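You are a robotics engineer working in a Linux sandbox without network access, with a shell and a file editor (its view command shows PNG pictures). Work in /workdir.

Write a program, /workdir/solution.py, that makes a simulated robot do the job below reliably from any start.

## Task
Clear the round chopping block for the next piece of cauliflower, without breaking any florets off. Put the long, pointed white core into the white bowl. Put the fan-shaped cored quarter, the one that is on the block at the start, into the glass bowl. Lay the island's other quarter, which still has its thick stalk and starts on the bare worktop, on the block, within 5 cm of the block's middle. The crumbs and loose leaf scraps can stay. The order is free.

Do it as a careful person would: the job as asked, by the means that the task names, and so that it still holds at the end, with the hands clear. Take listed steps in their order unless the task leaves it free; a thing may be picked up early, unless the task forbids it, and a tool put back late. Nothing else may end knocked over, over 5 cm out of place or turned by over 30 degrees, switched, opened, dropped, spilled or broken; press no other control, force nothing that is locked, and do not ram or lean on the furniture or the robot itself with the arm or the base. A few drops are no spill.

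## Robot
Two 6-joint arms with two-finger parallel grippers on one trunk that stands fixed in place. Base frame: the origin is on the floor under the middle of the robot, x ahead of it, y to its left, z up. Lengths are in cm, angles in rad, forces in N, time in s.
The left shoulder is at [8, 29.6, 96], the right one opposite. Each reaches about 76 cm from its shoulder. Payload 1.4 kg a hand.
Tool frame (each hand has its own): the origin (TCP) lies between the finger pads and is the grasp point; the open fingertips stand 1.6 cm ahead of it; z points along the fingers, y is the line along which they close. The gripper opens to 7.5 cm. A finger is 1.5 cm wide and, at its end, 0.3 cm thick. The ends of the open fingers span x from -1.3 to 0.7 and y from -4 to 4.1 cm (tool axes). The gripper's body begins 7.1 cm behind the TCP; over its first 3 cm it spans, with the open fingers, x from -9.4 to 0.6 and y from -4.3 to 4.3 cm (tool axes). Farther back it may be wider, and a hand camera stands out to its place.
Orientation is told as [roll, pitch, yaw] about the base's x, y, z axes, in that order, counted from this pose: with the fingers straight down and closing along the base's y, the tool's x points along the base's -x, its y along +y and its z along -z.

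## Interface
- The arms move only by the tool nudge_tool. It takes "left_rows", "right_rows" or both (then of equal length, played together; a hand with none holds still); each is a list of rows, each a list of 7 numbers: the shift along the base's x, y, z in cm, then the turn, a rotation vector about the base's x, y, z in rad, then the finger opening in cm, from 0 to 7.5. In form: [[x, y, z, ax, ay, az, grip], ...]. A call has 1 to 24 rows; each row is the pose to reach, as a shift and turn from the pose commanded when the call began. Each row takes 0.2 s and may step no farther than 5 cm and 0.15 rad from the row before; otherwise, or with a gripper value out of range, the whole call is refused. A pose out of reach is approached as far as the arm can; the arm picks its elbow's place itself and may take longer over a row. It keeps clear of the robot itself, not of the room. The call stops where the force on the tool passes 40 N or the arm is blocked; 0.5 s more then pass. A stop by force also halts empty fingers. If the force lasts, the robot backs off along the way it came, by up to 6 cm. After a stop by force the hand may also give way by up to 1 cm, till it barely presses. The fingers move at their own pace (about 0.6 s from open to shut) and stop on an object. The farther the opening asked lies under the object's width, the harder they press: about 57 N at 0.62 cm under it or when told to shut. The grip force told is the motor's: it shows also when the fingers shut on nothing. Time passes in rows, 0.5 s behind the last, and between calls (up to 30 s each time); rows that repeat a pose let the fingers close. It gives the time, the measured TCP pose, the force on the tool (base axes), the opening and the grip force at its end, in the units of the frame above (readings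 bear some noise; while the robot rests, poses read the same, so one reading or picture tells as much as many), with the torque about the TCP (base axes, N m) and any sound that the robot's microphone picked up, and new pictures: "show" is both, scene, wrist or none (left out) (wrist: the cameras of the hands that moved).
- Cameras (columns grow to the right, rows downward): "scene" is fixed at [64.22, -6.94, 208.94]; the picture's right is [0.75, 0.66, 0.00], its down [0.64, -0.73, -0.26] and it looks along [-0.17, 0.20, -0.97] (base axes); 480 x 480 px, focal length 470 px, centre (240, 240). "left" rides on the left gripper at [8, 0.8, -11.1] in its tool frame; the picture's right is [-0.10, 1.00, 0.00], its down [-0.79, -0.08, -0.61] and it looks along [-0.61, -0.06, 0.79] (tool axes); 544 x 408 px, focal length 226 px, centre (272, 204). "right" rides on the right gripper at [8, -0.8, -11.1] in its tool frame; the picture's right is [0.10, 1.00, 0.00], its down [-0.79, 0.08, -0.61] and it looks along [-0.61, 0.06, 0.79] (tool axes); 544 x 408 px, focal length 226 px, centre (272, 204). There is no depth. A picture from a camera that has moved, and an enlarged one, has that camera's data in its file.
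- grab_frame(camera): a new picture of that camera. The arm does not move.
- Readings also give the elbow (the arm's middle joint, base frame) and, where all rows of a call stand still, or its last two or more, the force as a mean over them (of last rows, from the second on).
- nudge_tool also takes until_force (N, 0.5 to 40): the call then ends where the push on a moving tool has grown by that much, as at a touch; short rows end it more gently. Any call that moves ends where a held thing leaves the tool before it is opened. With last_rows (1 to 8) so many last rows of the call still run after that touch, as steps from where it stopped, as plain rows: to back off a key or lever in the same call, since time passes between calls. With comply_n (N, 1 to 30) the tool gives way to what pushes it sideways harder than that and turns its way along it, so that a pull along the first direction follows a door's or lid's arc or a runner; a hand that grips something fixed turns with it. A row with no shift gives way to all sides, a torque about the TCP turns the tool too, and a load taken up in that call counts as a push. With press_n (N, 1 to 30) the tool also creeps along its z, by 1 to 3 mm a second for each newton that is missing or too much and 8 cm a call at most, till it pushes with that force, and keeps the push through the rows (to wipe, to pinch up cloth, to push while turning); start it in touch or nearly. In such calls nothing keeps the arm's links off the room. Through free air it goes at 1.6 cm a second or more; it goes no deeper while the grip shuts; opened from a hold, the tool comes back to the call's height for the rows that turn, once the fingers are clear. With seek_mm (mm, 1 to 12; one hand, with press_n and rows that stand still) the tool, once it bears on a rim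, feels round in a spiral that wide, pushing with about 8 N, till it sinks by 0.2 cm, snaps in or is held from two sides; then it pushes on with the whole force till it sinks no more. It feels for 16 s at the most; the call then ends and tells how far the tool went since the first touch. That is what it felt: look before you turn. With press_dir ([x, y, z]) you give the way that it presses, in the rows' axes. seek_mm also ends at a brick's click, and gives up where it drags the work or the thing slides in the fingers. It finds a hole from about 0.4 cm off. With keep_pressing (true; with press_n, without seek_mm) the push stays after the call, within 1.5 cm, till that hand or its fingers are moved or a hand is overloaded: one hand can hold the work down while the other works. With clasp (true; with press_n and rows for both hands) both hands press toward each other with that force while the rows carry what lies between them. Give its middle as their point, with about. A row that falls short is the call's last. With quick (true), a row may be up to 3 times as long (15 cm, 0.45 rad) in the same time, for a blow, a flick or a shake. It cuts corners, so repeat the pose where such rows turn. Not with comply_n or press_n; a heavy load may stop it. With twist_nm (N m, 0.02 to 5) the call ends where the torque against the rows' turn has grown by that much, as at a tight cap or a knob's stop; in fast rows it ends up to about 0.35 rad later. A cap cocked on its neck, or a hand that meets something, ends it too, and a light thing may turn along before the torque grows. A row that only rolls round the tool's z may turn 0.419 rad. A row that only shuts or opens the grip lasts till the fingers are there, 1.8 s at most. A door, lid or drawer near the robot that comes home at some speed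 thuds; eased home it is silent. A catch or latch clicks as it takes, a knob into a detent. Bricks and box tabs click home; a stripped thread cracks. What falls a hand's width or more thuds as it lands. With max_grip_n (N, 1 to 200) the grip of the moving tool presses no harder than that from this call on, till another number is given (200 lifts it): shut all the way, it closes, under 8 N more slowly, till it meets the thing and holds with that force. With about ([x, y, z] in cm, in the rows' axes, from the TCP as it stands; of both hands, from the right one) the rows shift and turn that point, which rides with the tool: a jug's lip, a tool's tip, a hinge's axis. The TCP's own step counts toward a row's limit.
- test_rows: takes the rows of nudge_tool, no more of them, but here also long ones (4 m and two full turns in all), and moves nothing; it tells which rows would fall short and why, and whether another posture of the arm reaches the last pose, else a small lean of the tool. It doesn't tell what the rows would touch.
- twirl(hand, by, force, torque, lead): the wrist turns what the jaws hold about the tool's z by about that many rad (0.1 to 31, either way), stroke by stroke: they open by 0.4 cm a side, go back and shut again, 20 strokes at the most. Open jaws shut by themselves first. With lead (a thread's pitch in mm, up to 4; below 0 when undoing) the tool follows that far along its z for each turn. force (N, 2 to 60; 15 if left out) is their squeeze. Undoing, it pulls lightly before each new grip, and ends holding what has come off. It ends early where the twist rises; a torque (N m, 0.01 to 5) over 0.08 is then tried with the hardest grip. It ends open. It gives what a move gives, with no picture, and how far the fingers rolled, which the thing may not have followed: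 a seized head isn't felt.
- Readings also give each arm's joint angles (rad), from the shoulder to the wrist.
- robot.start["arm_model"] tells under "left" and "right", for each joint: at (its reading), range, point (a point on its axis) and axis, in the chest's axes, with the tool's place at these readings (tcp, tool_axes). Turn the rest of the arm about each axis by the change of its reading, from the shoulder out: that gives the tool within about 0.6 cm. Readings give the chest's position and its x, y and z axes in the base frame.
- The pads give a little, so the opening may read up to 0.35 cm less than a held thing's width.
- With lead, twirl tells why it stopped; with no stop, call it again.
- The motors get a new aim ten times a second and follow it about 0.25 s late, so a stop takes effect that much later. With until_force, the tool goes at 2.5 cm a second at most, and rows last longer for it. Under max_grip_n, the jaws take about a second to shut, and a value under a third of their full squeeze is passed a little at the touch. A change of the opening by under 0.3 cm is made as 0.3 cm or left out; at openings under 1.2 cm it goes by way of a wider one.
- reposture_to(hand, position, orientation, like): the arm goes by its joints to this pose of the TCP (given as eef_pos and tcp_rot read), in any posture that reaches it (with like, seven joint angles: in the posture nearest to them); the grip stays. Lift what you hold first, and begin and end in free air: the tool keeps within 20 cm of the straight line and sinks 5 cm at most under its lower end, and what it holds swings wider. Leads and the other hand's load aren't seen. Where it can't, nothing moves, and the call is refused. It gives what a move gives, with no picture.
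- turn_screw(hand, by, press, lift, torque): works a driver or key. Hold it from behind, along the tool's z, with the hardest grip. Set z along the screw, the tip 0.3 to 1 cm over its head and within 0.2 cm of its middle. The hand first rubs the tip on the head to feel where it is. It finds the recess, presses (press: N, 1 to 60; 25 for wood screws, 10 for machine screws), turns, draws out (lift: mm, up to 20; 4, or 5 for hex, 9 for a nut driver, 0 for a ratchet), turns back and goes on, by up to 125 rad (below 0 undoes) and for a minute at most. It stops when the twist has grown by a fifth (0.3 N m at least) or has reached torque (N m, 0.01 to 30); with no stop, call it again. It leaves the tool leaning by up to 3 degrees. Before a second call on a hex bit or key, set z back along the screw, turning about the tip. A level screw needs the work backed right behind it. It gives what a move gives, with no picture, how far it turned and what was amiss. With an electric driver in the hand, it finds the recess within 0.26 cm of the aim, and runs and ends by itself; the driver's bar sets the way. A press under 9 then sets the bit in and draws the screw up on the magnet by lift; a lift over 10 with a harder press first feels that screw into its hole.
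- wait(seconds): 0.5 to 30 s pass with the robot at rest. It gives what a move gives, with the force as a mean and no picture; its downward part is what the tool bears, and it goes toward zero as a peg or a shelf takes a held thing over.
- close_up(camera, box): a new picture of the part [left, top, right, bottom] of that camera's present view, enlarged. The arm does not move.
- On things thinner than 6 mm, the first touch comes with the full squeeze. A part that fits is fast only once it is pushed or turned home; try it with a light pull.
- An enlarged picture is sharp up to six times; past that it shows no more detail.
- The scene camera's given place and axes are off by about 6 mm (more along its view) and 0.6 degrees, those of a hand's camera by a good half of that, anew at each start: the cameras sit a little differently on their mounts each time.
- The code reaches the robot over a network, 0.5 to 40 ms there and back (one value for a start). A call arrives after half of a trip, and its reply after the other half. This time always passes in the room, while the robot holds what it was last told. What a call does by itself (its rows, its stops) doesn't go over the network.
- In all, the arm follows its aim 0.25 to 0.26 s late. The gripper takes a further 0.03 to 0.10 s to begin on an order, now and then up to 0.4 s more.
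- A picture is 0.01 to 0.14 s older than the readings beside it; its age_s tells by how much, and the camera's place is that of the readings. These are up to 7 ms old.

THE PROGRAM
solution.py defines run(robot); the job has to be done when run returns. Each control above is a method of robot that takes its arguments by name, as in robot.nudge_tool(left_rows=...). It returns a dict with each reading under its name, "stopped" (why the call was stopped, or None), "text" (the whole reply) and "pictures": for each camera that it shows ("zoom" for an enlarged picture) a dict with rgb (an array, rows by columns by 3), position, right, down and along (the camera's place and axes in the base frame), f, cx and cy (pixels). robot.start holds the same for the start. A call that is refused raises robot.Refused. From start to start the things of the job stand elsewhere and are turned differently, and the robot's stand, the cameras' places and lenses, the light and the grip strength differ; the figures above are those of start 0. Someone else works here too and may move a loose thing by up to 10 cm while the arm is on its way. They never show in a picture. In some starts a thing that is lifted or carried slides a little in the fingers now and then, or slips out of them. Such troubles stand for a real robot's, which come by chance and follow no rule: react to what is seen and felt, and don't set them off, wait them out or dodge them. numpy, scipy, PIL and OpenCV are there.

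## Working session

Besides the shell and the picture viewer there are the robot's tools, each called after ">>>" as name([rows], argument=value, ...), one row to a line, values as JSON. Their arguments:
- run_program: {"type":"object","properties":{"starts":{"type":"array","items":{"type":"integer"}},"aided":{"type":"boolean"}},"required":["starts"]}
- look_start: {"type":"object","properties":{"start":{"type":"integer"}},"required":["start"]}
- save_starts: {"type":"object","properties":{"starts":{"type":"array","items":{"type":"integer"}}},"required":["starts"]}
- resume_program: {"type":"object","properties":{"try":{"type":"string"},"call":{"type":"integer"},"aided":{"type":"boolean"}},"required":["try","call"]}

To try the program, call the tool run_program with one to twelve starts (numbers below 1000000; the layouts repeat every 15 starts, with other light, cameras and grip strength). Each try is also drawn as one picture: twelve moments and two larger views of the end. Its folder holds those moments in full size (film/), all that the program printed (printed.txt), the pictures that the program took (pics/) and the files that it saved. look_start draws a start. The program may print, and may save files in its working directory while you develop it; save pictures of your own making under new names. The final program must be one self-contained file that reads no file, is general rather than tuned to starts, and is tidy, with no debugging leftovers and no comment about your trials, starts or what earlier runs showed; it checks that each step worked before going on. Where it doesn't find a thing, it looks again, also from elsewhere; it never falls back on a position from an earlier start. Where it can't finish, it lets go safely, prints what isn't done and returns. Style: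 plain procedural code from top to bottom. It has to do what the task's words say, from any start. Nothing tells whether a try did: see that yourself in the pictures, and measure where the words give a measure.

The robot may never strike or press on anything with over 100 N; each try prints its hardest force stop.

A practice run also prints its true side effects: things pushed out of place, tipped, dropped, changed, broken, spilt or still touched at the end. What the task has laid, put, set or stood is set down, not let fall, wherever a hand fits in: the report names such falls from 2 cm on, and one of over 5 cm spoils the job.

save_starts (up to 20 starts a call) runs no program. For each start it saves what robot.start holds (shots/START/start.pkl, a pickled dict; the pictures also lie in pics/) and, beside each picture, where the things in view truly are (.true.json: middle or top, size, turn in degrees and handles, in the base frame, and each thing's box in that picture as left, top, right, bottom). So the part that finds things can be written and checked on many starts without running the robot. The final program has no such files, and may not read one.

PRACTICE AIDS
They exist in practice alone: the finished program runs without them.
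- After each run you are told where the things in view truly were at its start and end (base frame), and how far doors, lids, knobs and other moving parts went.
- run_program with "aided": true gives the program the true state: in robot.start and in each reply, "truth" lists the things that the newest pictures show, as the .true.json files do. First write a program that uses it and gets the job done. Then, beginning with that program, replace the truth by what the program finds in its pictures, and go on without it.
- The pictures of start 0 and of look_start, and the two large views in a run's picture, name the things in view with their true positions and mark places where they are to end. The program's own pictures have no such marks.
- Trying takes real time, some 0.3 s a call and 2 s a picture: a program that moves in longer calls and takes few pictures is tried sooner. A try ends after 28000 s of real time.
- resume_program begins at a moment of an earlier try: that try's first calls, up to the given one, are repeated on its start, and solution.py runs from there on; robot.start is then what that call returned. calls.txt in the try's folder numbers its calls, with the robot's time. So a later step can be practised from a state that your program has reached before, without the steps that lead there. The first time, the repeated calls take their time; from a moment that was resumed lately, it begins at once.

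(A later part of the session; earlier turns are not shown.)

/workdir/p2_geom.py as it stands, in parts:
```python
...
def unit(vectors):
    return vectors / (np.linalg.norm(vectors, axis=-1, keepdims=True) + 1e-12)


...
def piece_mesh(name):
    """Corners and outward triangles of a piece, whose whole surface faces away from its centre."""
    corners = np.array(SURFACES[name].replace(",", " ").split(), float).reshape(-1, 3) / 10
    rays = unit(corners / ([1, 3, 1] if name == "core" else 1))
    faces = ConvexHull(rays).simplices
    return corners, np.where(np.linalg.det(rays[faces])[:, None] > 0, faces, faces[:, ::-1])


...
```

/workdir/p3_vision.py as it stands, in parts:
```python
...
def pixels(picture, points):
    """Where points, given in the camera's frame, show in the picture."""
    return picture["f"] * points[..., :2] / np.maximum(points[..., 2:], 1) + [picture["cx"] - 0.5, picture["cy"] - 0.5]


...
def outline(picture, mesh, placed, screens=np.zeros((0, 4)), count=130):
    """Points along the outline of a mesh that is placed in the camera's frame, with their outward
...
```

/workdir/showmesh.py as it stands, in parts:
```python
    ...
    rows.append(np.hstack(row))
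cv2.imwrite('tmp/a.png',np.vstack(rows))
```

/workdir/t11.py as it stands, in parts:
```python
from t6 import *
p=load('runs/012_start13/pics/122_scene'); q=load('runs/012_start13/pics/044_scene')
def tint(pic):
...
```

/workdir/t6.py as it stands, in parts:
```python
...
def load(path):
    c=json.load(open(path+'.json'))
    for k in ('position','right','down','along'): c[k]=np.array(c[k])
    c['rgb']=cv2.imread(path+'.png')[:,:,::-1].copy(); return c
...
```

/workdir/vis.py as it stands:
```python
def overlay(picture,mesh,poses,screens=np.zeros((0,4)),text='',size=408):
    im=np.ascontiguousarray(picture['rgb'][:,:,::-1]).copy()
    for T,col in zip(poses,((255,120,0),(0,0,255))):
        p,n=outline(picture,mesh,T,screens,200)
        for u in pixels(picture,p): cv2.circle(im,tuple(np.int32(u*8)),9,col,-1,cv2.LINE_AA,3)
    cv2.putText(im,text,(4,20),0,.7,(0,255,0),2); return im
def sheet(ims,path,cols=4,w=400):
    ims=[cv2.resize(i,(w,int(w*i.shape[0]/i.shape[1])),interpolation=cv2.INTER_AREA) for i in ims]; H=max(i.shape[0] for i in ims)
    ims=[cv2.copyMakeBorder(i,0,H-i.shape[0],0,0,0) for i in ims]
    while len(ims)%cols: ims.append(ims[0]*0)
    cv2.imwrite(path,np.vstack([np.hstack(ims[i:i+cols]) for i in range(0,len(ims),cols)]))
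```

```bash
cd /workdir && for s in 6 5; do grep -v -E "^ match|^ vessels|^ fingers" runs/013_start$s/log.txt | sed -E 's/ dq \[[^]]*\]//' | cut -c1-150 | awk '/^plan core/{c++} c>=1' | head -60; echo; done
```

```text
plan cored quarter right 3.3/2.5 g[-13 -37  14] z[ 0.7   0.56 -0.44] y[0.18 0.46 0.87] rel z 97.4 tilt 40
 look#5 c8 0.96 step [ 1.  -0.1  1.2] 2d miss [  0.29  -0.66 -12.45] [ 2. -0. -0.] w7.49 T[60.4, 11.8, 105.4] y90 t0
plan cored quarter right 1.8/2.5 g[-13 -37  14] z[ 0.7   0.57 -0.44] y[0.18 0.46 0.87] rel z 97.6 tilt 36
 look#6 c11 0.97 step [ 0.2 -0.  -0. ] 0d miss [-0.05 -0.19 -5.96] [-0.  0.  0.] w7.49 T[60.4, 11.8, 105.4] y90 t0
 look#7 c15 0.97 step [ 0. -0.  0.] 0d miss [ 0.03  0.   -3.55] [ 0. -0.  0.] w7.49 T[60.4, 11.8, 105.4] y90 t0
 look#8 c19 0.87 step [0.1 0.1 0.1] 1d miss [ 0.19 -0.31 -1.52] [-1. -1.  1.] w7.49 T[60.4, 11.8, 105.4] y90 t0
 look#9 c23 0.94 step [-0.1  0.1  0. ] 1d miss [ 0.22  0.18 -1.72] [ 1. -0.  0.] w7.49 T[60.4, 11.8, 105.4] y90 t0
 look#10 c25 0.93 step [0.  0.  0.1] 1d miss [-0.06  0.01  0.04] [ 1. -0. -0.] w7.49 T[60.4, 11.8, 105.4] y90 t0
 grip 0 c26 w6.7 F25.3 dz 0.0
pick c29 True
 look#11 c30 0.89 step [ 0.1 -0.   0.3] 4d miss [-0.13 -0.04 -0.1 ] [ 2.  3. -2.] w6.7 T[60.8, 11.9, 107.3] y90 t1
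 look#12 c34 0.85 step [0.1 0.  0.2] 3d miss [-0.15 -0.03 -0.21] [ 3.  5. -3.] w6.7 T[50.5, -12.7, 109.2] y95 t38
 lowered c45 off [ 0.5 -0.2 -0.8] com [ 51.4 -14.7  96.7] F [-2.6, -2.1, -0.4]
  est [ 51.6 -12.6  98.4] T[51.2, -12.6, 99.0] y97 t36 T[51.6, -14.5, 96.1] y7 t0
placed c46 [ 51.4 -14.7  96.7]
 grip 7.5 c47 w7.49 F0.1 dz 0.0
survey c56 ['core', 'stalk quarter'] {'cored quarter'}
plan core left 13.6/11.4 g[-10 -12  12] z[ 0.52  0.5  -0.69] y[-0.84  0.43 -0.32] rel z 102.1 tilt 32
 look#15 c58 0.97 step [-0.3  1.5 -1.2] 1d miss [-0.25  0.08 -9.26] [ 0.  1. -0.] w7.49 T[61.2, 29.8, 102.0] y90 t0
plan core left 12.3/11.5 g[-10 -11  11] z[ 0.51  0.5  -0.69] y[-0.85  0.42 -0.32] rel z 102.2 tilt 33
 look#16 c62 0.95 step [ 0.2 -0.1  0.1] 0d miss [-0.3  -0.16 -6.23] [ 1.  0. -0.] w5.18 T[61.2, 29.8, 102.0] y90 t0
 look#17 c66 0.93 step [ 0.  -0.2 -0. ] 0d miss [-0.5  -0.21 -4.05] [ 0. -0. -1.] w5.18 T[61.2, 29.8, 102.0] y90 t0
 look#18 c70 0.93 step [-0.  -0.1  0. ] 0d miss [ 0.23  0.31 -3.35] [-1.  0.  1.] w5.18 T[61.2, 29.8, 102.0] y91 t0
 look#19 c74 0.95 step [-0.1 -0.  -0. ] 0d miss [ 0.2  -0.01 -3.38] [0. 0. 0.] w5.18 T[61.2, 29.8, 102.0] y91 t0
 look#20 c78 0.63 step [0.  0.3 0.2] 1d miss [ 0.51  0.22 -1.58] [-0. -0.  1.] w5.18 T[61.8, 30.5, 102.0] y98 t0
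 look#21 c82 0.75 step [-0.2 -0.1  0.2] 2d miss [ 0.21  0.21 -1.69] [1. 0. 1.] w5.18 T[61.8, 30.5, 102.0] y98 t0
 look#22 c85 0.85 step [-0.2 -0.1  0.3] 3d miss [-0.1   0.36 -2.03] [2. 1. 2.] w5.18 T[61.9, 30.5, 102.0] y100 t0
 look#23 c89 0.55 step [-0.5  0.3  0.1] 2d miss [ 0.22 -0.01  0.43] [-0. -0. -0.] w5.18 T[62.8, 30.4, 102.0] y113 t0
pick c89 False
 grip 5.2 c90 w5.18 F0.0 dz 1.3
survey c97 ['core', 'stalk quarter'] {'cored quarter'}
plan core left 12.8/10.9 g[-7 11  9] z[ 0.61 -0.35 -0.72] y[0.66 0.73 0.21] rel z 102.9 tilt 41
 look#26 c99 0.96 step [ 0.6 -0.9 -1.1] 2d miss [ -0.94  -0.3  -10.93] [ 0. -2. -0.] w7.49 T[62.8, 30.4, 102.0] y113 t0
plan core left 12.7/12.8 g[-8 14 12] z[ 0.61 -0.38 -0.69] y[0.74 0.59 0.32] rel z 103.5 tilt 39
 look#27 c103 0.94 step [ 0.  -0.1 -0.2] 1d miss [ 0.01 -0.05 -5.78] [ 1. -1.  0.] w5.18 T[62.8, 30.4, 102.0] y113 t0
 look#28 c107 0.97 step [-0.1 -0.1 -0. ] 0d miss [ 0.07  0.04 -3.3 ] [ 0. -0. -0.] w5.18 T[62.8, 30.4, 102.0] y113 t0
 look#29 c110 0.93 step [-0.1  0.  -0.1] 1d miss [-0.04  0.09 -1.59] [ 0. -0.  0.] w5.18 T[62.8, 30.4, 102.0] y113 t0
 look#30 c112 0.90 step [-0.1 -0.1 -0. ] 0d miss [ 0.01  0.05 -0.04] [ 0. -0. -0.] w5.18 T[62.8, 30.4, 102.0] y113 t0
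 grip 0 c113 w0.0 F30.4 dz 0.0
pick c113 False
 grip 5.2 c114 w5.15 F0.0 dz 2.3
survey c122 ['core', 'stalk quarter'] {'cored quarter'}
plan core left 13.6/10.8 g[-3 24 13] z[ 0.67 -0.48 -0.56] y[0.73 0.53 0.43] rel z 103.4 tilt 50
 look#33 c124 0.94 step [0.2 0.1 0.1] 1d miss [  0.31  -0.38 -11.17] [-0.  1. -1.] w7.45 T[63.5, 29.0, 102.0] y135 t2
plan core left 11.7/9.4 g[-6 29 16] z[ 0.73 -0.44 -0.53] y[0.69 0.49 0.53] rel z 102.5 tilt 44
 look#34 c128 0.95 step [-0.1  0.   0.1] 0d miss [ 0.27 -0.09 -5.85] [ 0.  0. -0.] w5.15 T[63.5, 29.0, 102.0] y135 t2
 look#35 c132 0.93 step [-0.1 -0.1  0. ] 0d miss [-0.17  0.21 -3.62] [-0. -0.  0.] w5.15 T[63.5, 29.0, 102.0] y135 t2
 look#36 c136 0.93 step [0. 0. 0.] 0d miss [ 0.22 -0.15 -3.32] [ 0.  0. -0.] w5.15 T[63.5, 29.0, 102.0] y135 t2
 look#37 c140 0.89 step [-0.1 -0.   0. ] 0d miss [-0.17  0.38 -1.79] [-1. -0.  0.] w5.15 T[63.5, 29.0, 102.0] y135 t2
 look#38 c144 0.92 step [-0.  -0.   0.1] 1d miss [ 0.1  -0.13 -1.71] [-0. -0.  0.] w5.15 T[63.5, 29.0, 102.0] y135 t2
 look#39 c148 0.86 step [ 0. -0.  0.] 0d miss [-0.05  0.19  0.08] [ 0. -0.  0.] w5.15 T[63.5, 29.0, 102.0] y135 t2
 grip 0 c149 w0.0 F0.0 dz 0.0
pick c149 False
 grip 5.2 c150 w5.26 F0.0 dz 2.1
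survey c158 ['core', 'stalk quarter'] {'cored quarter'}
plan core left 15.0/10.1 g[-13  10  14] z[ 0.67  0.01 -0.75] y[0.47 0.77 0.43] rel z 102.1 tilt 51
 look#42 c160 0.99 step [-0.2  0.5 -0.3] 1d miss [  0.1    0.2  -10.61] [ 0.  0. -1.] w7.49 T[64.0, 28.7, 102.0] y123 t2
plan core left 14.1/12.0 g[-10  12  12] z[ 0.7  -0.16 -0.69] y[0.5  0.81 0.32] rel z 104.1 tilt 40
 look#43 c164 0.97 step [ 0.2 -0.2 -0.3] 1d miss [-0.28 -0.04 -6.02] [ 1. -0. -0.] w5.22 T[64.0, 28.7, 102.0] y123 t2
 look#44 c167 0.97 step [-0.2 -0.1 -0. ] 0d miss [ 0.01  0.2  -3.51] [ 0. -1. -0.] w5.22 T[64.0, 28.7, 102.0] y123 t2

plan cored quarter right 3.2/2.4 g[-13 -37  14] z[ 0.67  0.57 -0.47] y[0.18 0.49 0.86] rel z 97.5 tilt 38
 look#5 c8 0.93 step [-0.5  0.1 -0.2] 2d miss [ -0.3    0.73 -10.93] [-0. -1. -2.] w7.5 T[55.4, -13.2, 105.4] y90 t0
plan cored quarter right 1.7/2.4 g[-13 -37  14] z[ 0.67  0.57 -0.46] y[0.18 0.48 0.86] rel z 97.5 tilt 38
 look#6 c12 0.96 step [-0.1  0.   0.1] 0d miss [ 0.18 -0.16 -5.92] [ 0. -0.  0.] w7.5 T[55.4, -13.2, 105.4] y90 t0
 look#7 c15 0.97 step [0.1 0.  0.1] 0d miss [-0.04  0.03 -3.52] [ 0. -0. -0.] w7.5 T[55.4, -13.2, 105.4] y90 t0
 look#8 c17 0.96 step [-0.   0.1  0.1] 1d miss [ 0.22 -0.05 -1.76] [ 0. -0.  1.] w7.5 T[55.4, -13.2, 105.4] y90 t0
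 look#9 c20 0.88 step [ 0.1 -0.1  0. ] 0d miss [-0.03 -0.02  0.04] [-0. -0. -0.] w7.5 T[55.4, -13.2, 105.4] y90 t0
 grip 0 c21 w6.77 F25.1 dz 0.0
pick c24 True
 look#10 c25 0.92 step [-0.1  0.  -0. ] 1d miss [ 0.   -0.    0.04] [-0. -0.  0.] w6.77 T[55.7, -13.1, 107.8] y90 t1
 look#11 c30 0.80 step [ 0.1 -0.7  0.7] 10d miss [-0.62 -0.38 -0.55] [-1.  7.  7.] w6.36 T[45.1, -48.9, 107.9] y83 t49
 look#12 c34 0.92 step [-0.  -0.1 -0.1] 2d miss [-0.6  -0.39 -0.54] [-1.  6.  8.] w6.36 T[47.5, -49.7, 108.4] y12 t45
 lowered c43 off [ 0.1 -0.1 -0.3] com [ 46.4 -50.5  97.2] F [-1.7, 1.4, 0.1]
  est [ 48.6 -50.3  98.8] T[47.8, -50.0, 98.8] y8 t41 T[45.5, -51.4, 96.1] y-13 t0
placed c44 [ 46.4 -50.5  97.2]
 grip 7.5 c45 w7.46 F0.4 dz 0.0
survey c54 ['core', 'stalk quarter'] {'cored quarter'}
plan core right 7.0/3.6 g[-13 -11  12] z[ 0.57  0.44 -0.69] y[-0.79  0.51 -0.33] rel z 97.2 tilt 25
 look#20 c56 1.00 step [-0.3  0.1 -1.1] 1d miss [ -0.25   0.41 -10.34] [-1. -0. -1.] w7.46 T[56.2, 4.8, 102.0] y90 t0
plan core right 5.1/4.5 g[-11 -12  12] z[ 0.5   0.52 -0.69] y[-0.86  0.39 -0.33] rel z 98.0 tilt 28
 look#21 c59 0.94 step [-0.4 -0.3 -0.1] 1d miss [-0.23  0.36 -6.17] [-0. -0. -1.] w5.16 T[56.2, 4.8, 102.0] y90 t0
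 look#22 c61 1.00 step [-0.  -0.2  0.1] 0d miss [ 0.   -0.04 -3.76] [-0. -1. -0.] w5.16 T[56.2, 4.8, 102.0] y90 t0
 look#23 c65 0.65 step [-0.3  0.4  0.1] 1d miss [ 0.72  0.8  -1.15] [-0.  1.  1.] w5.16 T[57.0, 5.5, 102.0] y103 t0
 look#24 c69 0.75 step [-0.3  0.  -0. ] 3d miss [-0.21  0.31 -1.7 ] [ 2. -0.  3.] w5.16 T[57.0, 5.5, 102.0] y103 t0
 look#25 c71 0.89 step [-0.1 -0.1  0.2] 3d miss [-0.08  0.33 -1.98] [3. 1. 2.] w5.16 T[57.0, 5.5, 102.0] y103 t0
 look#26 c74 0.61 step [-0.7 -0.2 -0.3] 2d miss [-0.32  0.82  0.14] [0. 0. 1.] w5.16 T[57.6, 5.4, 102.0] y112 t0
 look#27 c76 0.58 step [-0.3  0.3  0.2] 1d miss [-0.05 -0.07 -0.07] [ 0. -0. -0.] w5.16 T[57.9, 5.3, 102.0] y115 t0
pick c76 False
 grip 5.2 c77 w5.16 F0.1 dz 1.0
survey c86 ['core', 'stalk quarter'] {'cored quarter'}
plan core right 10.0/3.8 g[-21  13  16] z[ 0.79  0.01 -0.62] y[0.41 0.73 0.54] rel z 97.2 tilt 31
 look#30 c89 0.97 step [ 0.3 -1.1 -1.7] 2d miss [ -1.48   0.1  -10.57] [ 0. -2. -0.] w7.46 T[57.9, 5.3, 102.0] y116 t0
plan core right 9.9/5.0 g[-21  13  16] z[ 0.79  0.01 -0.61] y[0.42 0.73 0.54] rel z 98.1 tilt 30
 look#31 c93 0.96 step [-0.1 -0.   0. ] 0d miss [ 0.08  0.04 -5.78] [0. 0. 0.] w5.2 T[57.9, 5.3, 102.0] y116 t0
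 look#32 c97 0.94 step [ 0. -0. -0.] 0d miss [ 0.07  0.01 -3.36] [0. 0. 0.] w5.2 T[57.9, 5.3, 102.0] y116 t0
 look#33 c101 0.96 step [-0. -0.  0.] 1d miss [-0.06  0.06 -1.71] [ 1. -0.  0.] w5.2 T[57.9, 5.3, 102.0] y116 t0
 look#34 c105 0.93 step [-0.1 -0.   0.1] 1d miss [0.18 0.14 0.33] [ 0. -1.  0.] w5.18 T[57.9, 5.3, 102.0] y116 t0
 grip 0 c106 w0.0 F39.3 dz 0.0
pick c106 False
 grip 5.2 c107 w5.22 F0.1 dz 0.8
survey c117 ['core', 'stalk quarter'] {'cored quarter'}
plan core right 10.8/3.4 g[-18 -13  19] z[ 0.41  0.59 -0.69] y[-0.73 -0.24 -0.64] rel z 96.3 tilt 48
 look#37 c120 0.97 step [-0.1 -0.4 -0.8] 1d miss [ -0.81  -0.   -10.83] [-0. -2. -1.] w7.5 T[57.9, 5.3, 102.0] y116 t0
plan core right 11.6/5.8 g[-16  -2  19] z[ 0.49  0.47 -0.74] y[0.74 0.23 0.63] rel z 98.9 tilt 41
 look#38 c124 0.99 step [ 0.2 -0.3 -0.5] 1d miss [ -0.38  -0.05 -10.81] [-0. -0. -0.] w7.5 T[57.9, 5.3, 102.0] y116 t0
plan core right 10.2/5.8 g[-16  -2  19] z[ 0.49  0.46 -0.74] y[0.74 0.23 0.63] rel z 98.9 tilt 41
 look#39 c128 0.97 step [-0.1 -0.3 -0.2] 0d miss [-0.35  0.15 -5.92] [-1. -0.  0.] w5.26 T[57.9, 5.3, 102.0] y116 t0
 look#40 c132 0.98 step [-0.  -0.1  0. ] 0d miss [-0.11 -0.2  -3.36] [ 1. -0.  0.] w5.26 T[57.9, 5.3, 102.0] y116 t0
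 look#41 c136 0.98 step [0. 0. 0.] 0d miss [-0.04 -0.11 -3.29] [ 0. -0. -0.] w5.26 T[57.9, 5.3, 102.0] y116 t0
 look#42 c140 0.98 step [-0.  -0.   0.1] 1d miss [ 0.03  0.06 -1.75] [ 1. -0. -0.] w5.26 T[57.9, 5.3, 102.0] y116 t0
 look#43 c144 0.95 step [ 0. -0. -0.] 0d miss [0.07 0.09 0.06] [-0.  0.  1.] w5.26 T[57.9, 5.3, 102.0] y116 t0
 grip 0 c145 w0.0 F0.7 dz 0.0
pick c145 False
 grip 5.2 c146 w5.17 F0.0 dz 1.3
survey c154 ['core', 'stalk quarter'] {'cored quarter'}
plan core right 11.5/3.8 g[-21  13  16] z[ 0.79  0.02 -0.62] y[0.41 0.74 0.54] rel z 97.2 tilt 32
 look#46 c157 0.99 step [-0.2 -0.  -0.3] 0d miss [  0.02   0.16 -10.87] [ 0.  0. -1.] w7.46 T[58.1, 5.4, 102.0] y116 t0
plan core right 11.6/5.3 g[-21  13  17] z[ 0.79  0.02 -0.61] y[0.41 0.73 0.54] rel z 98.6 tilt 31
 look#47 c161 0.95 step [-0.3 -0.3  0.1] 0d miss [ 0.02  0.14 -6.02] [-0.  0.  0.] w5.17 T[58.1, 5.4, 102.0] y116 t0
 look#48 c165 0.96 step [0.1 0.2 0.1] 0d miss [ 0.35 -0.15 -3.12] [ 0.  0. -0.] w5.17 T[58.1, 5.4, 102.0] y116 t0
```

```bash
cd /workdir && cat mesh.py | head -70; cat showmesh.py; cat > t12.py <<'E'
from t6 import *
ims=[]
for d in ('012_start13','013_start6','013_start5','013_start0'):
    V=pickle.load(open(f'runs/{d}/views.pkl','rb')); nK=len(piece_mesh('core')[0]); seen=[]
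    for v in V:
        if v['n']==nK and v['share']>0.9:
            c=np.linalg.inv(v['placed'])[:3,3]
            if all(unit(c)@s<0.975 for s in seen):
                seen.append(unit(c)); p=v['picture']; u=pixels(p,v['placed'][:3,3]); h=int(p['f']*7.5/v['placed'][2,3]); k=300/(2*h)
                A=np.array([[k,0,150-k*u[0]],[0,k,150-k*u[1]]]); im=cv2.warpAffine(p['rgb'][...,::-1],A,(300,300),flags=cv2.INTER_CUBIC)
                pts,_=outline(p,piece_mesh('core'),v['placed'],count=70)
                for q in pixels(p,pts): cv2.circle(im,tuple(np.int32((q*k+A[:,2])*8)),8,(0,0,255),-1,cv2.LINE_AA,3)
                cv2.putText(im,str(unit(c).round(1)),(2,14),0,.5,(0,255,0),1); ims.append(im)
print(len(ims)); sheet(ims[:20],'tmp/a.png',5,300)
E
python t12.py
```

```text
import numpy as np,pickle,sys
from scipy import ndimage as ni
from scipy.spatial import ConvexHull
def fib(n):
    k=np.arange(n)+.5; z=1-2*k/n; a=k*np.pi*(3-5**.5); return np.c_[np.sqrt(1-z*z)*np.cos(a),np.sqrt(1-z*z)*np.sin(a),z]
def tris(V,sc):
    D=V/sc; D=D/np.linalg.norm(D,axis=1)[:,None]; T=ConvexHull(D).simplices
    f=np.linalg.det(D[T])<0; T[f]=T[f][:,::-1]; return T
def locate(V,T,P):
    Mi=np.linalg.inv(V[T].transpose(0,2,1)); B=np.einsum('tij,pj->pti',Mi.astype(np.float32),P.astype(np.float32)); t=B.min(2).argmax(1); return t,B[np.arange(len(P)),t]
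def decimate(P,sc,N):
    D=P/sc; D/=np.linalg.norm(D,axis=1)[:,None]
    V=np.round(P[(fib(30)@D.T).argmax(1)],1)
    def err(V):
        T=tris(V,sc); t,B=locate(V,T,P); n=np.cross(V[T[:,1]]-V[T[:,0]],V[T[:,2]]-V[T[:,0]]); n/=np.linalg.norm(n,axis=1)[:,None]
        return T,t,B,((P-V[T[t,0]])*n[t]).sum(1),n
    while len(V)<N:
        T,t,B,e,n=err(V); e=np.where(e>0,e,-.7*e); new=[]
        e[np.linalg.norm(P[:,None]-V[None],axis=2).min(1)<.35]=0
        for _ in range(min(N-len(V),3)):
            i=e.argmax(); new.append(P[i]); e[np.linalg.norm(P-P[i],axis=1)<3]=0
        V=np.round(np.vstack([V,new]),1)
    for _ in range(2):
        T,t,B,e,n=err(V); A=np.zeros((len(P),len(V))); U=V/np.linalg.norm(V,axis=1)[:,None]
        for k in range(3): A[np.arange(len(P)),T[t,k]]=B[:,k]*(U[T[t,k]]*n[t]).sum(1)
        V=V+U*np.linalg.solve(A.T@A+1.0*np.eye(len(V)),A.T@e)[:,None]
    V=np.round(V,1); T,t,B,e,n=err(V); print(len(V),'rms',e.std().round(3),'max',e.max().round(2),e.min().round(2)); return V,T
def surface(ax,occ,com,sc,n=5000):
    f=ni.gaussian_filter(occ.astype(float),.6,mode='constant'); D=fib(n)*sc; D/=np.linalg.norm(D,axis=1)[:,None]; r=np.arange(0,11,.03); res=ax[0][1]-ax[0][0]
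    I=((com+D[:,None]*r[None,:,None])-[a[0] for a in ax])/res; v=ni.map_coordinates(f,I.transpose(2,0,1),order=1)>.5
    return D*r[len(r)-1-v[:,::-1].argmax(1)][:,None]
if __name__=='__main__':
    M=pickle.load(open('tmp/mvs.pkl','rb')); out={}
    for n,N in (('Q',220),('C',200),('K',110)):
        ax,occ=M[n]['ax'],M[n]['occ']; G=np.stack(np.meshgrid(*ax,indexing='ij'),-1); com=G[occ].mean(0).round(1); sc=np.array([1,3,1.]) if n=='K' else np.ones(3)
        V,T=decimate(surface(ax,occ,com,sc),sc,N); out[n]=dict(V=V,T=T,com=com,sc=sc); print(n,com,V.min(0)+com,V.max(0)+com,occ.sum()*.15**3)
    pickle.dump(out,open('tmp/mesh.pkl','wb'))
import pickle,cv2,numpy as np,sys
M=pickle.load(open(sys.argv[1] if len(sys.argv)>1 else 'tmp/mesh.pkl','rb')); rows=[]
for n in 'QCK':
    V,T=M[n]['V'],M[n]['T']; row=[]
    for az,el in ((180,89),(180,10),(270,10),(0,10),(90,10),(180,-89)):
        a,e=np.radians([az,el]); d=np.array([np.cos(a)*np.cos(e),np.sin(a)*np.cos(e),np.sin(e)]); r=np.cross([0,0,1],d); r/=np.linalg.norm(r); u=np.cross(d,r)
        im=np.full((260,260,3),40,np.uint8); uv=np.c_[V@r,-V@u]*15+130; N=np.cross(V[T[:,1]]-V[T[:,0]],V[T[:,2]]-V[T[:,0]]); N/=np.linalg.norm(N,axis=1)[:,None]
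        for t in np.argsort((V[T]@d).mean(1)):
            if N[t]@d>0: g=int(np.clip(90+150*(N[t]@(d*.7+u*.6+r*.3)),0,255)); cv2.fillConvexPoly(im,np.int32(uv[T[t]]*16),(g,g,g),shift=4)
        cv2.putText(im,f'{n} {az} {el}',(4,14),0,.45,(0,255,0)); row.append(im)
    rows.append(np.hstack(row))
cv2.imwrite('tmp/a.png',np.vstack(rows))
18
```

View /workdir/tmp/a.png

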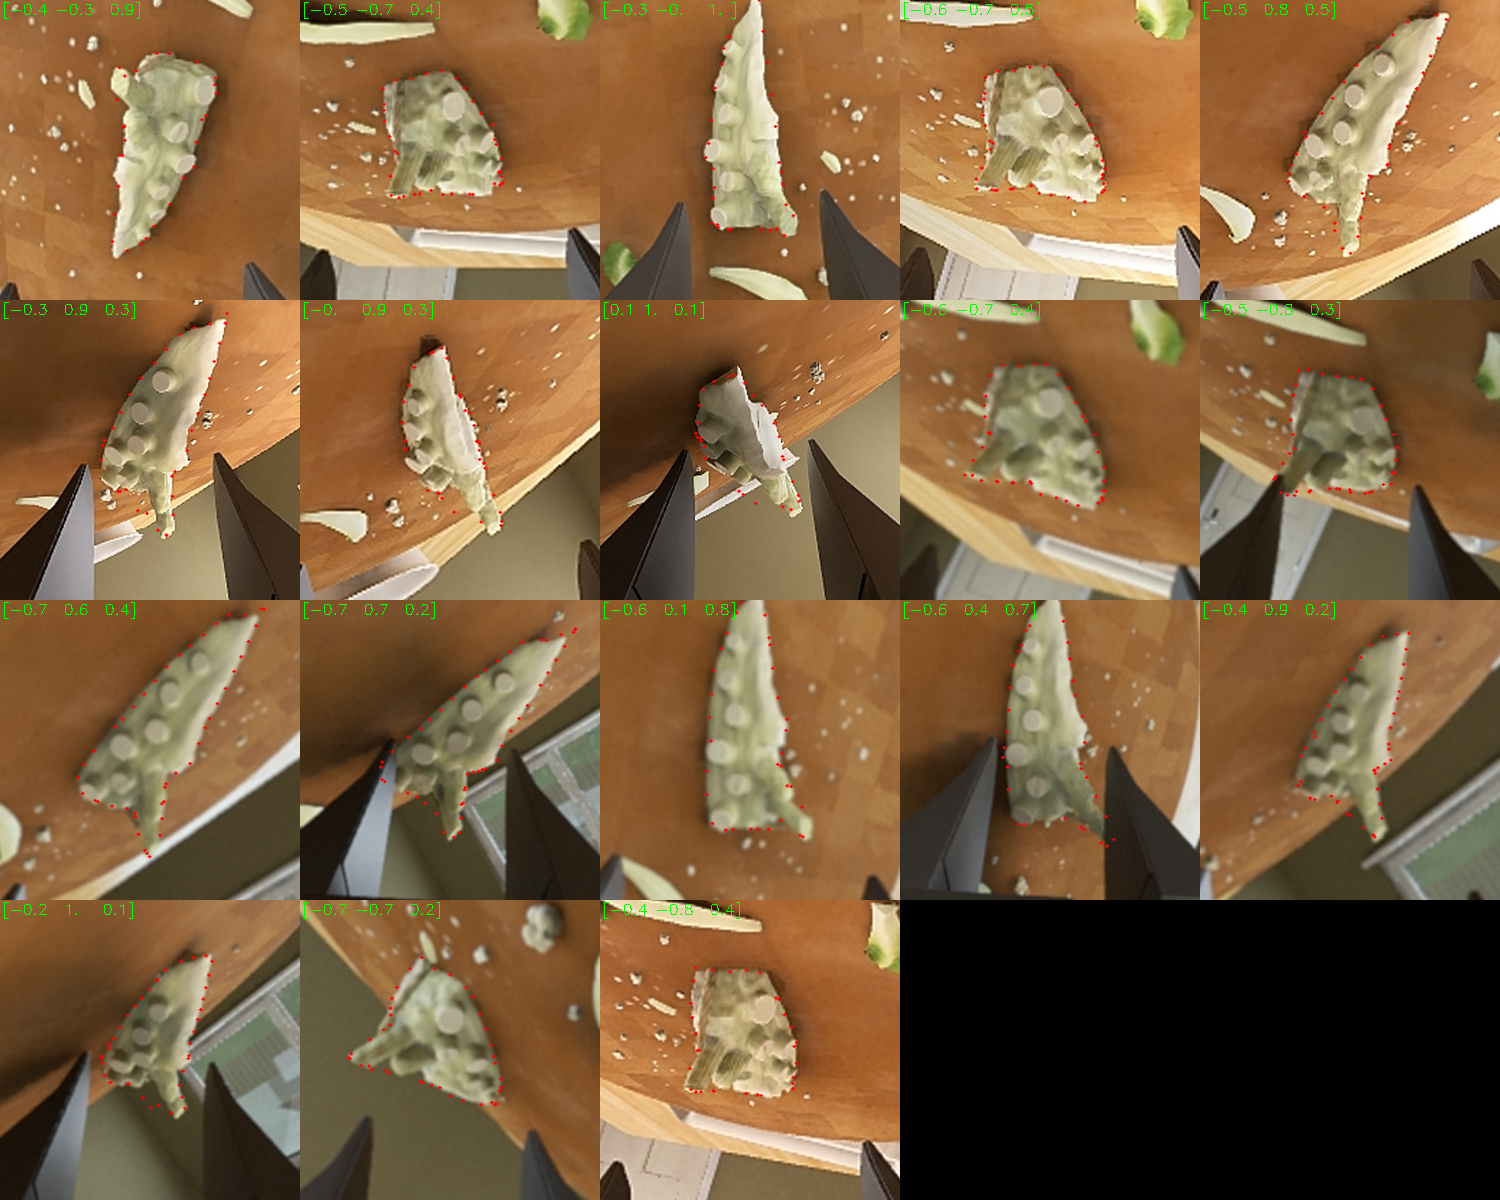

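```bash
cd /workdir && grep -v -E "^ match|^ vessels|^ fingers" runs/013_start0/log.txt | sed -E 's/ dq \[[^]]*\]//' | cut -c1-150 | awk '/^plan core /{c++} c>=1'; cp solution.py tmp/full.py; cat > tmp/drop.py <<'E'
def run(robot):
    def show(r):
        print([(t['name'],t.get('centre'),t.get('foot_top_z'),t.get('tilt')) for t in r['truth'] if t['name']=='cauliflower core'], r.get('left_eef_pos'))
    show(robot.nudge_tool(left_rows=[[0,0,-k,0,0,0,0] for k in (1,2,3,4,5,5)],show='both'))
    show(robot.nudge_tool(left_rows=[[0,0,0,0,0,0,6.5]]*8,show='both'))
    show(robot.nudge_tool(left_rows=[[-k/2,0,k,0,0,0,6.5] for k in range(1,13)],show='both'))
E
cp tmp/drop.py solution.py
```

```text
plan core left 12.1/10.9 g[ -9 -14  12] z[ 0.43  0.58 -0.69] y[-0.9   0.28 -0.33] rel z 103.6 tilt 50
 look#14 c57 0.97 step [ 0.2 -0.4 -1.1] 2d miss [ -0.36  -0.09 -10.32] [ 1. -0. -0.] w7.51 T[61.2, 49.8, 102.0] y90 t0
plan core left 10.6/10.8 g[ -9 -14  12] z[ 0.42  0.58 -0.69] y[-0.91  0.28 -0.32] rel z 102.1 tilt 24
 look#15 c60 1.00 step [0.  0.  0.2] 0d miss [ 0.09 -0.01 -6.  ] [ 0. -0.  0.] w5.19 T[61.2, 49.8, 102.0] y90 t0
 look#16 c64 0.92 step [-0.1  0.   0.2] 0d miss [ 0.07 -0.27 -3.51] [ 1. -0. -0.] w5.19 T[61.3, 50.0, 102.0] y90 t0
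 look#17 c68 0.64 step [0.6 0.  0.3] 1d miss [ 0.26 -0.29 -3.65] [0. 1. 0.] w5.19 T[61.2, 50.1, 102.0] y82 t0
 look#18 c72 0.82 step [0.2 0.1 0.1] 0d miss [ 0.24 -0.02 -3.3 ] [ 0.  0. -0.] w5.19 T[61.2, 50.1, 102.0] y80 t0
 look#19 c76 0.78 step [-0.1 -0.1  0.1] 2d miss [ 0.21  0.13 -1.51] [-1. -0. -1.] w5.19 T[61.1, 50.2, 102.0] y79 t0
 look#20 c80 0.82 step [-0.1 -0.1  0.1] 3d miss [ 0.05 -0.29  0.18] [-2. -2. -1.] w5.19 T[61.1, 50.2, 102.0] y79 t0
 look#21 c83 0.80 step [-0.2 -0.2  0.1] 2d miss [-0.07  0.17 -0.13] [-1. -2. -1.] w5.19 T[61.1, 50.2, 102.0] y79 t0
 grip 0 c84 w3.36 F23.5 dz 0.0
pick c86 True
 look#22 c87 0.70 step [0.4 0.2 0.2] 7d miss [ 0.38 -0.39 -0.11] [-4. -6. -5.] w3.28 T[61.4, 49.8, 105.0] y65 t1
 look#23 c92 0.72 step [-0.2 -0.6  0.1] 3d miss [ 0.17 -0.25 -0.53] [-5. -9. -4.] w3.28 T[73.3, 16.9, 106.8] y-9 t36
 lowered c103 off [ 0.4 -0.1 -1.8] com [72.8 16.6 98.3] F [-10.2, 1.6, -3.1]
  est [ 75.   16.7 100.1] T[73.6, 16.5, 100.6] y-9 t36 T[74.8, 13.1, 96.1] y90 t3
placed c104 [72.8 16.6 98.3]
 grip 5.2 c105 w5.16 F0.1 dz 0.2
survey c113 ['stalk quarter'] {'core', 'cored quarter'}
plan stalk quarter left 0.3/0.2 g[  0 -25  18] z[ 0.79  0.3  -0.53] y[0.26 0.62 0.74] rel z 102.6 tilt 1
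 look#25 c116 0.97 step [ 0.1 -0.5 -0.2] 1d miss [ -0.3   -0.08 -11.1 ] [ 1. -1.  1.] w7.48 T[45.0, 23.9, 98.4] y-90 t0
plan stalk quarter left -1.2/0.2 g[  0 -25  18] z[ 0.79  0.3  -0.53] y[0.26 0.62 0.74] rel z 102.6 tilt 1
 look#26 c120 0.93 step [ 0.  -0.1  0. ] 0d miss [ 0.17 -0.37 -5.9 ] [0. 0. 0.] w7.48 T[45.0, 23.9, 98.4] y-90 t0
 look#27 c124 0.91 step [-0.   0.1  0.1] 0d miss [ 0.2  -0.03 -3.31] [-0.  0.  0.] w7.48 T[45.0, 23.9, 98.4] y-89 t0
 look#28 c128 1.00 step [-0.   0.1 -0. ] 0d miss [ 0.01  0.08 -1.51] [ 0. -0.  0.] w7.48 T[45.0, 23.9, 98.4] y-89 t0
 look#29 c132 0.97 step [0. 0. 0.] 1d miss [ 0.08 -0.1   0.09] [ 0. -0.  0.] w7.48 T[45.0, 23.9, 98.4] y-89 t0
 grip 0 c133 w7.08 F25.9 dz 0.0
pick c135 True
 look#30 c136 0.95 step [-0.1 -0.   0.1] 1d miss [0.09 0.04 0.03] [ 0. -0. -0.] w7.08 T[45.2, 23.6, 101.2] y-90 t0
 look#31 c140 0.96 step [-0.  0. -0.] 1d miss [0.08 0.08 0.04] [ 1. -1. -1.] w7.05 T[64.1, 45.9, 108.7] y-106 t1
 lowered c150 off [0.1 0.1 0.3] com [ 64.1  45.  102.9] F [2.8, 0.5, -1.1]
  est [ 64.7  45.  106.5] T[63.8, 46.0, 106.3] y-105 t3 
placed c151 [ 64.1  45.  102.9]
 grip 7.5 c152 w7.51 F0.1 dz 0.3
survey c160 ['stalk quarter'] {'core', 'cored quarter'}
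calls 160
```

>>> resume_program(try="013_start0", call=93, aided=true)

```text
start 0: the program ran to its end; ended at 115 s after 3 calls; force stops 0; side effects: cauliflower core was let fall 4 cm into its place; picture: runs/014_start0/film.png
truly, at the start (base frame, cm): cauliflower core middle [61.2, 49.8, 102.0], turned 90.0 degrees; white bowl middle [75.0, 13.0, 95.9], turned 90.0 degrees; cored cauliflower quarter middle [60.4, 31.8, 105.4], turned 90.0 degrees; glass bowl middle [49.2, -2.5, 96.1], turned 74.0 degrees; cauliflower quarter middle [45.0, 23.9, 98.4], turned -90.0 degrees; chopping block top [65.0, 45.0, 99.2], turned 90.0 degrees; cauliflower floret middle [42.3, 26.0, 94.0], turned -90.0 degrees; cauliflower floret middle [42.2, 22.4, 94.4], turned -90.0 degrees; cauliflower floret middle [42.8, 21.0, 96.5], turned -90.0 degrees; cauliflower floret middle [44.6, 29.4, 95.1], turned -90.0 degrees; cauliflower floret middle [47.3, 26.4, 93.9], turned -90.0 degrees; cauliflower floret middle [47.8, 22.6, 94.2], turned -90.0 degrees; cauliflower floret middle [47.6, 21.4, 96.4], turned -90.0 degrees; cauliflower leaf middle [47.7, 20.2, 96.7], turned -90.0 degrees; green leaf scrap middle [53.8, 37.9, 99.7], turned 90.0 degrees; small leaf scrap middle [54.2, 42.6, 99.5], turned 90.0 degrees
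truly, at the end (base frame, cm): cauliflower core middle [75.1, 15.2, 96.3], turned -21.0 degrees; white bowl middle [74.7, 12.9, 95.9], turned 86.0 degrees; cored cauliflower quarter middle [49.1, 0.0, 97.6], turned 47.0 degrees; glass bowl middle [49.2, -2.5, 96.1], turned 75.0 degrees; cauliflower quarter middle [45.0, 23.9, 98.4], turned -90.0 degrees; chopping block top [65.0, 45.0, 99.2], turned 90.0 degrees; cauliflower leaf middle [47.7, 20.2, 96.7], turned -90.0 degrees; pale leaf rib middle [61.8, 39.3, 99.8], turned 90.0 degrees; green leaf scrap middle [53.8, 37.9, 99.7], turned 90.0 degrees; cauliflower floret middle [42.8, 21.0, 96.5], turned -90.0 degrees; cauliflower floret middle [51.7, -0.7, 94.0], turned 47.0 degrees; cauliflower floret middle [44.6, 29.4, 95.1], turned -90.0 degrees; cauliflower floret middle [47.3, 1.9, 95.2], turned 47.0 degrees; cauliflower floret middle [48.7, -4.4, 101.2], turned 47.0 degrees; small leaf scrap middle [54.2, 42.6, 99.5], turned 90.0 degrees; cauliflower floret middle [52.1, -3.4, 95.0], turned 47.0 degrees
truly, parts that move: west island top drawer slides from 0 (shut) to 420 (open) mm: 0 at the start, 0 to 0 on the way, 0 at the end
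[('cauliflower core', [73.7, 16.7, 101.1], [95.8, 106.4], 35)] [71.72, 17.86, 98.82]
[('cauliflower core', [75.1, 15.2, 96.3], [92.1, 100.5], 24)] [71.83, 17.6, 98.94]
[('cauliflower core', [75.1, 15.2, 96.3], [92.1, 100.5], 24)] [65.84, 17.89, 110.46]
```

```bash
cd /workdir && cat > solution.py <<'E'
def run(robot):
    def show(r):
        print([(t.get('centre'),t.get('foot_top_z'),t.get('tilt')) for t in r['truth'] if t['name'] in('cauliflower core','white bowl')], r.get('left_eef_pos'), r.get('left_contact_force'))
    show(robot.nudge_tool(left_rows=[[0,0,-k,0,0,0,0] for k in (1,2,3,3)],show='both'))
    for _ in range(3): show(robot.nudge_tool(left_rows=[[0,k,0,0,0,0,0] for k in (.5,1,1.5)],show='both'))
    show(robot.nudge_tool(left_rows=[[0,0,0,0,0,0,7.5]]*8,show='both'))
    show(robot.nudge_tool(left_rows=[[-k/2,0,k,0,0,0,7.5] for k in range(1,13)],show='both'))
E
```

```text
(no output)
```

>>> resume_program(try="013_start0", call=93, aided=true)

```text
start 0: the program ran to its end; ended at 117 s after 6 calls; force stops 0; side effects: core was dropped, not set down; cauliflower core was let fall 7 cm into its place; picture: runs/015_start0/film.png
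truly, at the start (base frame, cm): cauliflower core middle [61.2, 49.8, 102.0], turned 90.0 degrees; white bowl middle [75.0, 13.0, 95.9], turned 90.0 degrees; cored cauliflower quarter middle [60.4, 31.8, 105.4], turned 90.0 degrees; glass bowl middle [49.2, -2.5, 96.1], turned 74.0 degrees; cauliflower quarter middle [45.0, 23.9, 98.4], turned -90.0 degrees; chopping block top [65.0, 45.0, 99.2], turned 90.0 degrees; cauliflower floret middle [42.3, 26.0, 94.0], turned -90.0 degrees; cauliflower floret middle [42.2, 22.4, 94.4], turned -90.0 degrees; cauliflower floret middle [42.8, 21.0, 96.5], turned -90.0 degrees; cauliflower floret middle [44.6, 29.4, 95.1], turned -90.0 degrees; cauliflower floret middle [47.3, 26.4, 93.9], turned -90.0 degrees; cauliflower floret middle [47.8, 22.6, 94.2], turned -90.0 degrees; cauliflower floret middle [47.6, 21.4, 96.4], turned -90.0 degrees; cauliflower leaf middle [47.7, 20.2, 96.7], turned -90.0 degrees; green leaf scrap middle [53.8, 37.9, 99.7], turned 90.0 degrees; small leaf scrap middle [54.2, 42.6, 99.5], turned 90.0 degrees
truly, at the end (base frame, cm): cauliflower core middle [73.4, 12.7, 94.8], turned -14.0 degrees; white bowl middle [73.7, 14.3, 95.9], turned 80.0 degrees; cored cauliflower quarter middle [49.1, 0.0, 97.6], turned 47.0 degrees; glass bowl middle [49.2, -2.5, 96.1], turned 75.0 degrees; cauliflower quarter middle [45.0, 23.9, 98.4], turned -90.0 degrees; chopping block top [65.0, 45.0, 99.2], turned 90.0 degrees; pale leaf rib middle [61.8, 39.3, 99.8], turned 90.0 degrees; green leaf scrap middle [53.8, 37.9, 99.7], turned 90.0 degrees; cauliflower leaf middle [47.7, 20.2, 96.7], turned -90.0 degrees; cauliflower floret middle [47.6, 21.4, 96.4], turned -90.0 degrees; cauliflower floret middle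 [47.8, 22.6, 94.2], turned -90.0 degrees; small leaf scrap middle [54.2, 42.6, 99.5], turned 90.0 degrees; cauliflower floret middle [47.3, 26.4, 93.9], turned -90.0 degrees; cauliflower floret middle [42.8, 21.0, 96.5], turned -90.0 degrees; cauliflower floret middle [44.6, 29.4, 95.1], turned -90.0 degrees; round chopping block middle [65.0, 45.1, 95.3], turned 90.0 degrees
[([73.5, 16.8, 102.9], [97.6, 108.2], 35), ([75.0, 13.0, 95.9], [91.4, 100.5], 0)] [71.59, 17.89, 100.65] [6.7, -1.4, 0.9]
[([73.4, 16.7, 102.1], [96.9, 107.4], 35), ([75.0, 13.0, 95.9], [91.4, 100.5], 0)] [71.47, 18.24, 99.94] [9.1, -3.3, 1.3]
[([73.5, 18.0, 102.6], [97.3, 107.9], 35), ([74.4, 13.6, 95.9], [91.4, 100.5], 0)] [71.6, 19.55, 100.39] [10.1, -4.1, 0.8]
[([73.6, 19.2, 103.0], [97.6, 108.3], 35), ([73.7, 14.3, 95.9], [91.4, 100.5], 0)] [71.7, 20.81, 100.67] [8.9, -4.3, 1.5]
[([73.4, 12.7, 94.8], [92.8, 96.9], 90), ([73.7, 14.3, 95.9], [91.4, 100.5], 0)] [71.79, 22.21, 100.54] [5.9, -0.6, 0.4]
[([73.4, 12.7, 94.8], [92.8, 96.9], 90), ([73.7, 14.3, 95.9], [91.4, 100.5], 0)] [65.95, 22.36, 112.37] [6.1, -1.6, 0.8]
```

```bash
cd /workdir; cat > solution.py <<'E'
def run(robot):
    def show(r):
        print([(t.get('centre'),t.get('foot_top_z'),t.get('tilt')) for t in r['truth'] if t['name'] in('cauliflower core','white bowl')], r.get('left_eef_pos'), r.get('left_contact_force'))
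    show(robot.nudge_tool(left_rows=[[0,0,k,0,0,0,0] for k in (1,2,2.3,2.3)],show='both'))
    show(robot.nudge_tool(left_rows=[[0,0,0,0,0,0,7.5]]*8,show='both'))
    show(robot.nudge_tool(left_rows=[[-k/2,0,k,0,0,0,7.5] for k in range(1,13)],show='both'))
E
```

```text
(no output)
```

>>> resume_program(try="012_start13", call=97, aided=true)

```text
start 13: the program ran to its end; ended at 129 s after 3 calls; force stops 0; side effects: none; picture: runs/016_start13/film.png
truly, at the start (base frame, cm): cauliflower core middle [56.2, 44.8, 102.0], turned 90.0 degrees; white bowl middle [70.0, 8.0, 95.9], turned 90.0 degrees; cored cauliflower quarter middle [55.4, 26.8, 105.4], turned 90.0 degrees; glass bowl middle [42.7, -9.6, 96.1], turned 80.0 degrees; cauliflower quarter middle [40.0, 18.9, 98.4], turned -90.0 degrees; chopping block top [60.0, 40.0, 99.2], turned 90.0 degrees; small leaf scrap middle [49.2, 37.6, 99.5], turned 90.0 degrees; cauliflower floret middle [39.6, 24.4, 95.1], turned -90.0 degrees; green leaf scrap middle [48.8, 32.9, 99.7], turned 90.0 degrees; cauliflower floret middle [37.3, 21.0, 94.0], turned -90.0 degrees; cauliflower floret middle [42.3, 21.4, 93.9], turned -90.0 degrees; cauliflower floret middle [37.2, 17.4, 94.4], turned -90.0 degrees; cauliflower floret middle [52.5, 28.6, 104.6], turned 90.0 degrees; cauliflower floret middle [37.8, 16.0, 96.5], turned -90.0 degrees; cauliflower floret middle [42.8, 17.6, 94.2], turned -90.0 degrees; cauliflower floret middle [53.5, 27.0, 102.0], turned 90.0 degrees
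truly, at the end (base frame, cm): cauliflower core middle [70.1, 7.9, 95.6], turned 96.0 degrees; white bowl middle [70.0, 8.0, 95.9], turned 90.0 degrees; cored cauliflower quarter middle [42.9, -8.3, 98.2], turned -15.0 degrees; glass bowl middle [42.8, -9.5, 96.1], turned 78.0 degrees; cauliflower quarter middle [40.0, 18.9, 98.4], turned -90.0 degrees; chopping block top [60.0, 40.0, 99.2], turned 90.0 degrees; cauliflower leaf middle [42.7, 15.2, 96.7], turned -90.0 degrees; cauliflower floret middle [42.6, 16.4, 96.4], turned -90.0 degrees; pale leaf rib middle [56.8, 34.3, 99.8], turned 90.0 degrees; cauliflower floret middle [42.8, 17.6, 94.2], turned -90.0 degrees; cauliflower floret middle [45.2, -5.9, 97.1], turned -15.0 degrees; green leaf scrap middle [48.8, 32.9, 99.7], turned 90.0 degrees; cauliflower floret middle [37.8, 16.0, 96.5], turned -90.0 degrees; cauliflower floret middle [42.9, -6.3, 94.9], turned -15.0 degrees; cauliflower floret middle [45.2, -10.9, 95.4], turned -15.0 degrees; cauliflower floret middle [37.2, 17.4, 94.4], turned -90.0 degrees
truly, parts that move: west island top drawer slides from 0 (shut) to 420 (open) mm: 0 at the start, 0 to 0 on the way, 0 at the end
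[([69.5, 11.0, 98.4], [91.8, 104.9], 78), ([70.0, 8.0, 95.9], [91.4, 100.5], 0)] [69.46, 10.08, 99.82] [-8.4, 1.9, -2.3]
[([70.1, 7.9, 95.6], [91.9, 99.3], 13), ([70.0, 8.0, 95.9], [91.4, 100.5], 0)] [69.43, 9.98, 99.87] [-0.6, 1.1, -0.1]
[([70.1, 7.9, 95.6], [91.9, 99.3], 13), ([70.0, 8.0, 95.9], [91.4, 100.5], 0)] [63.99, 10.23, 110.78] [4.3, -0.4, -0.7]
```

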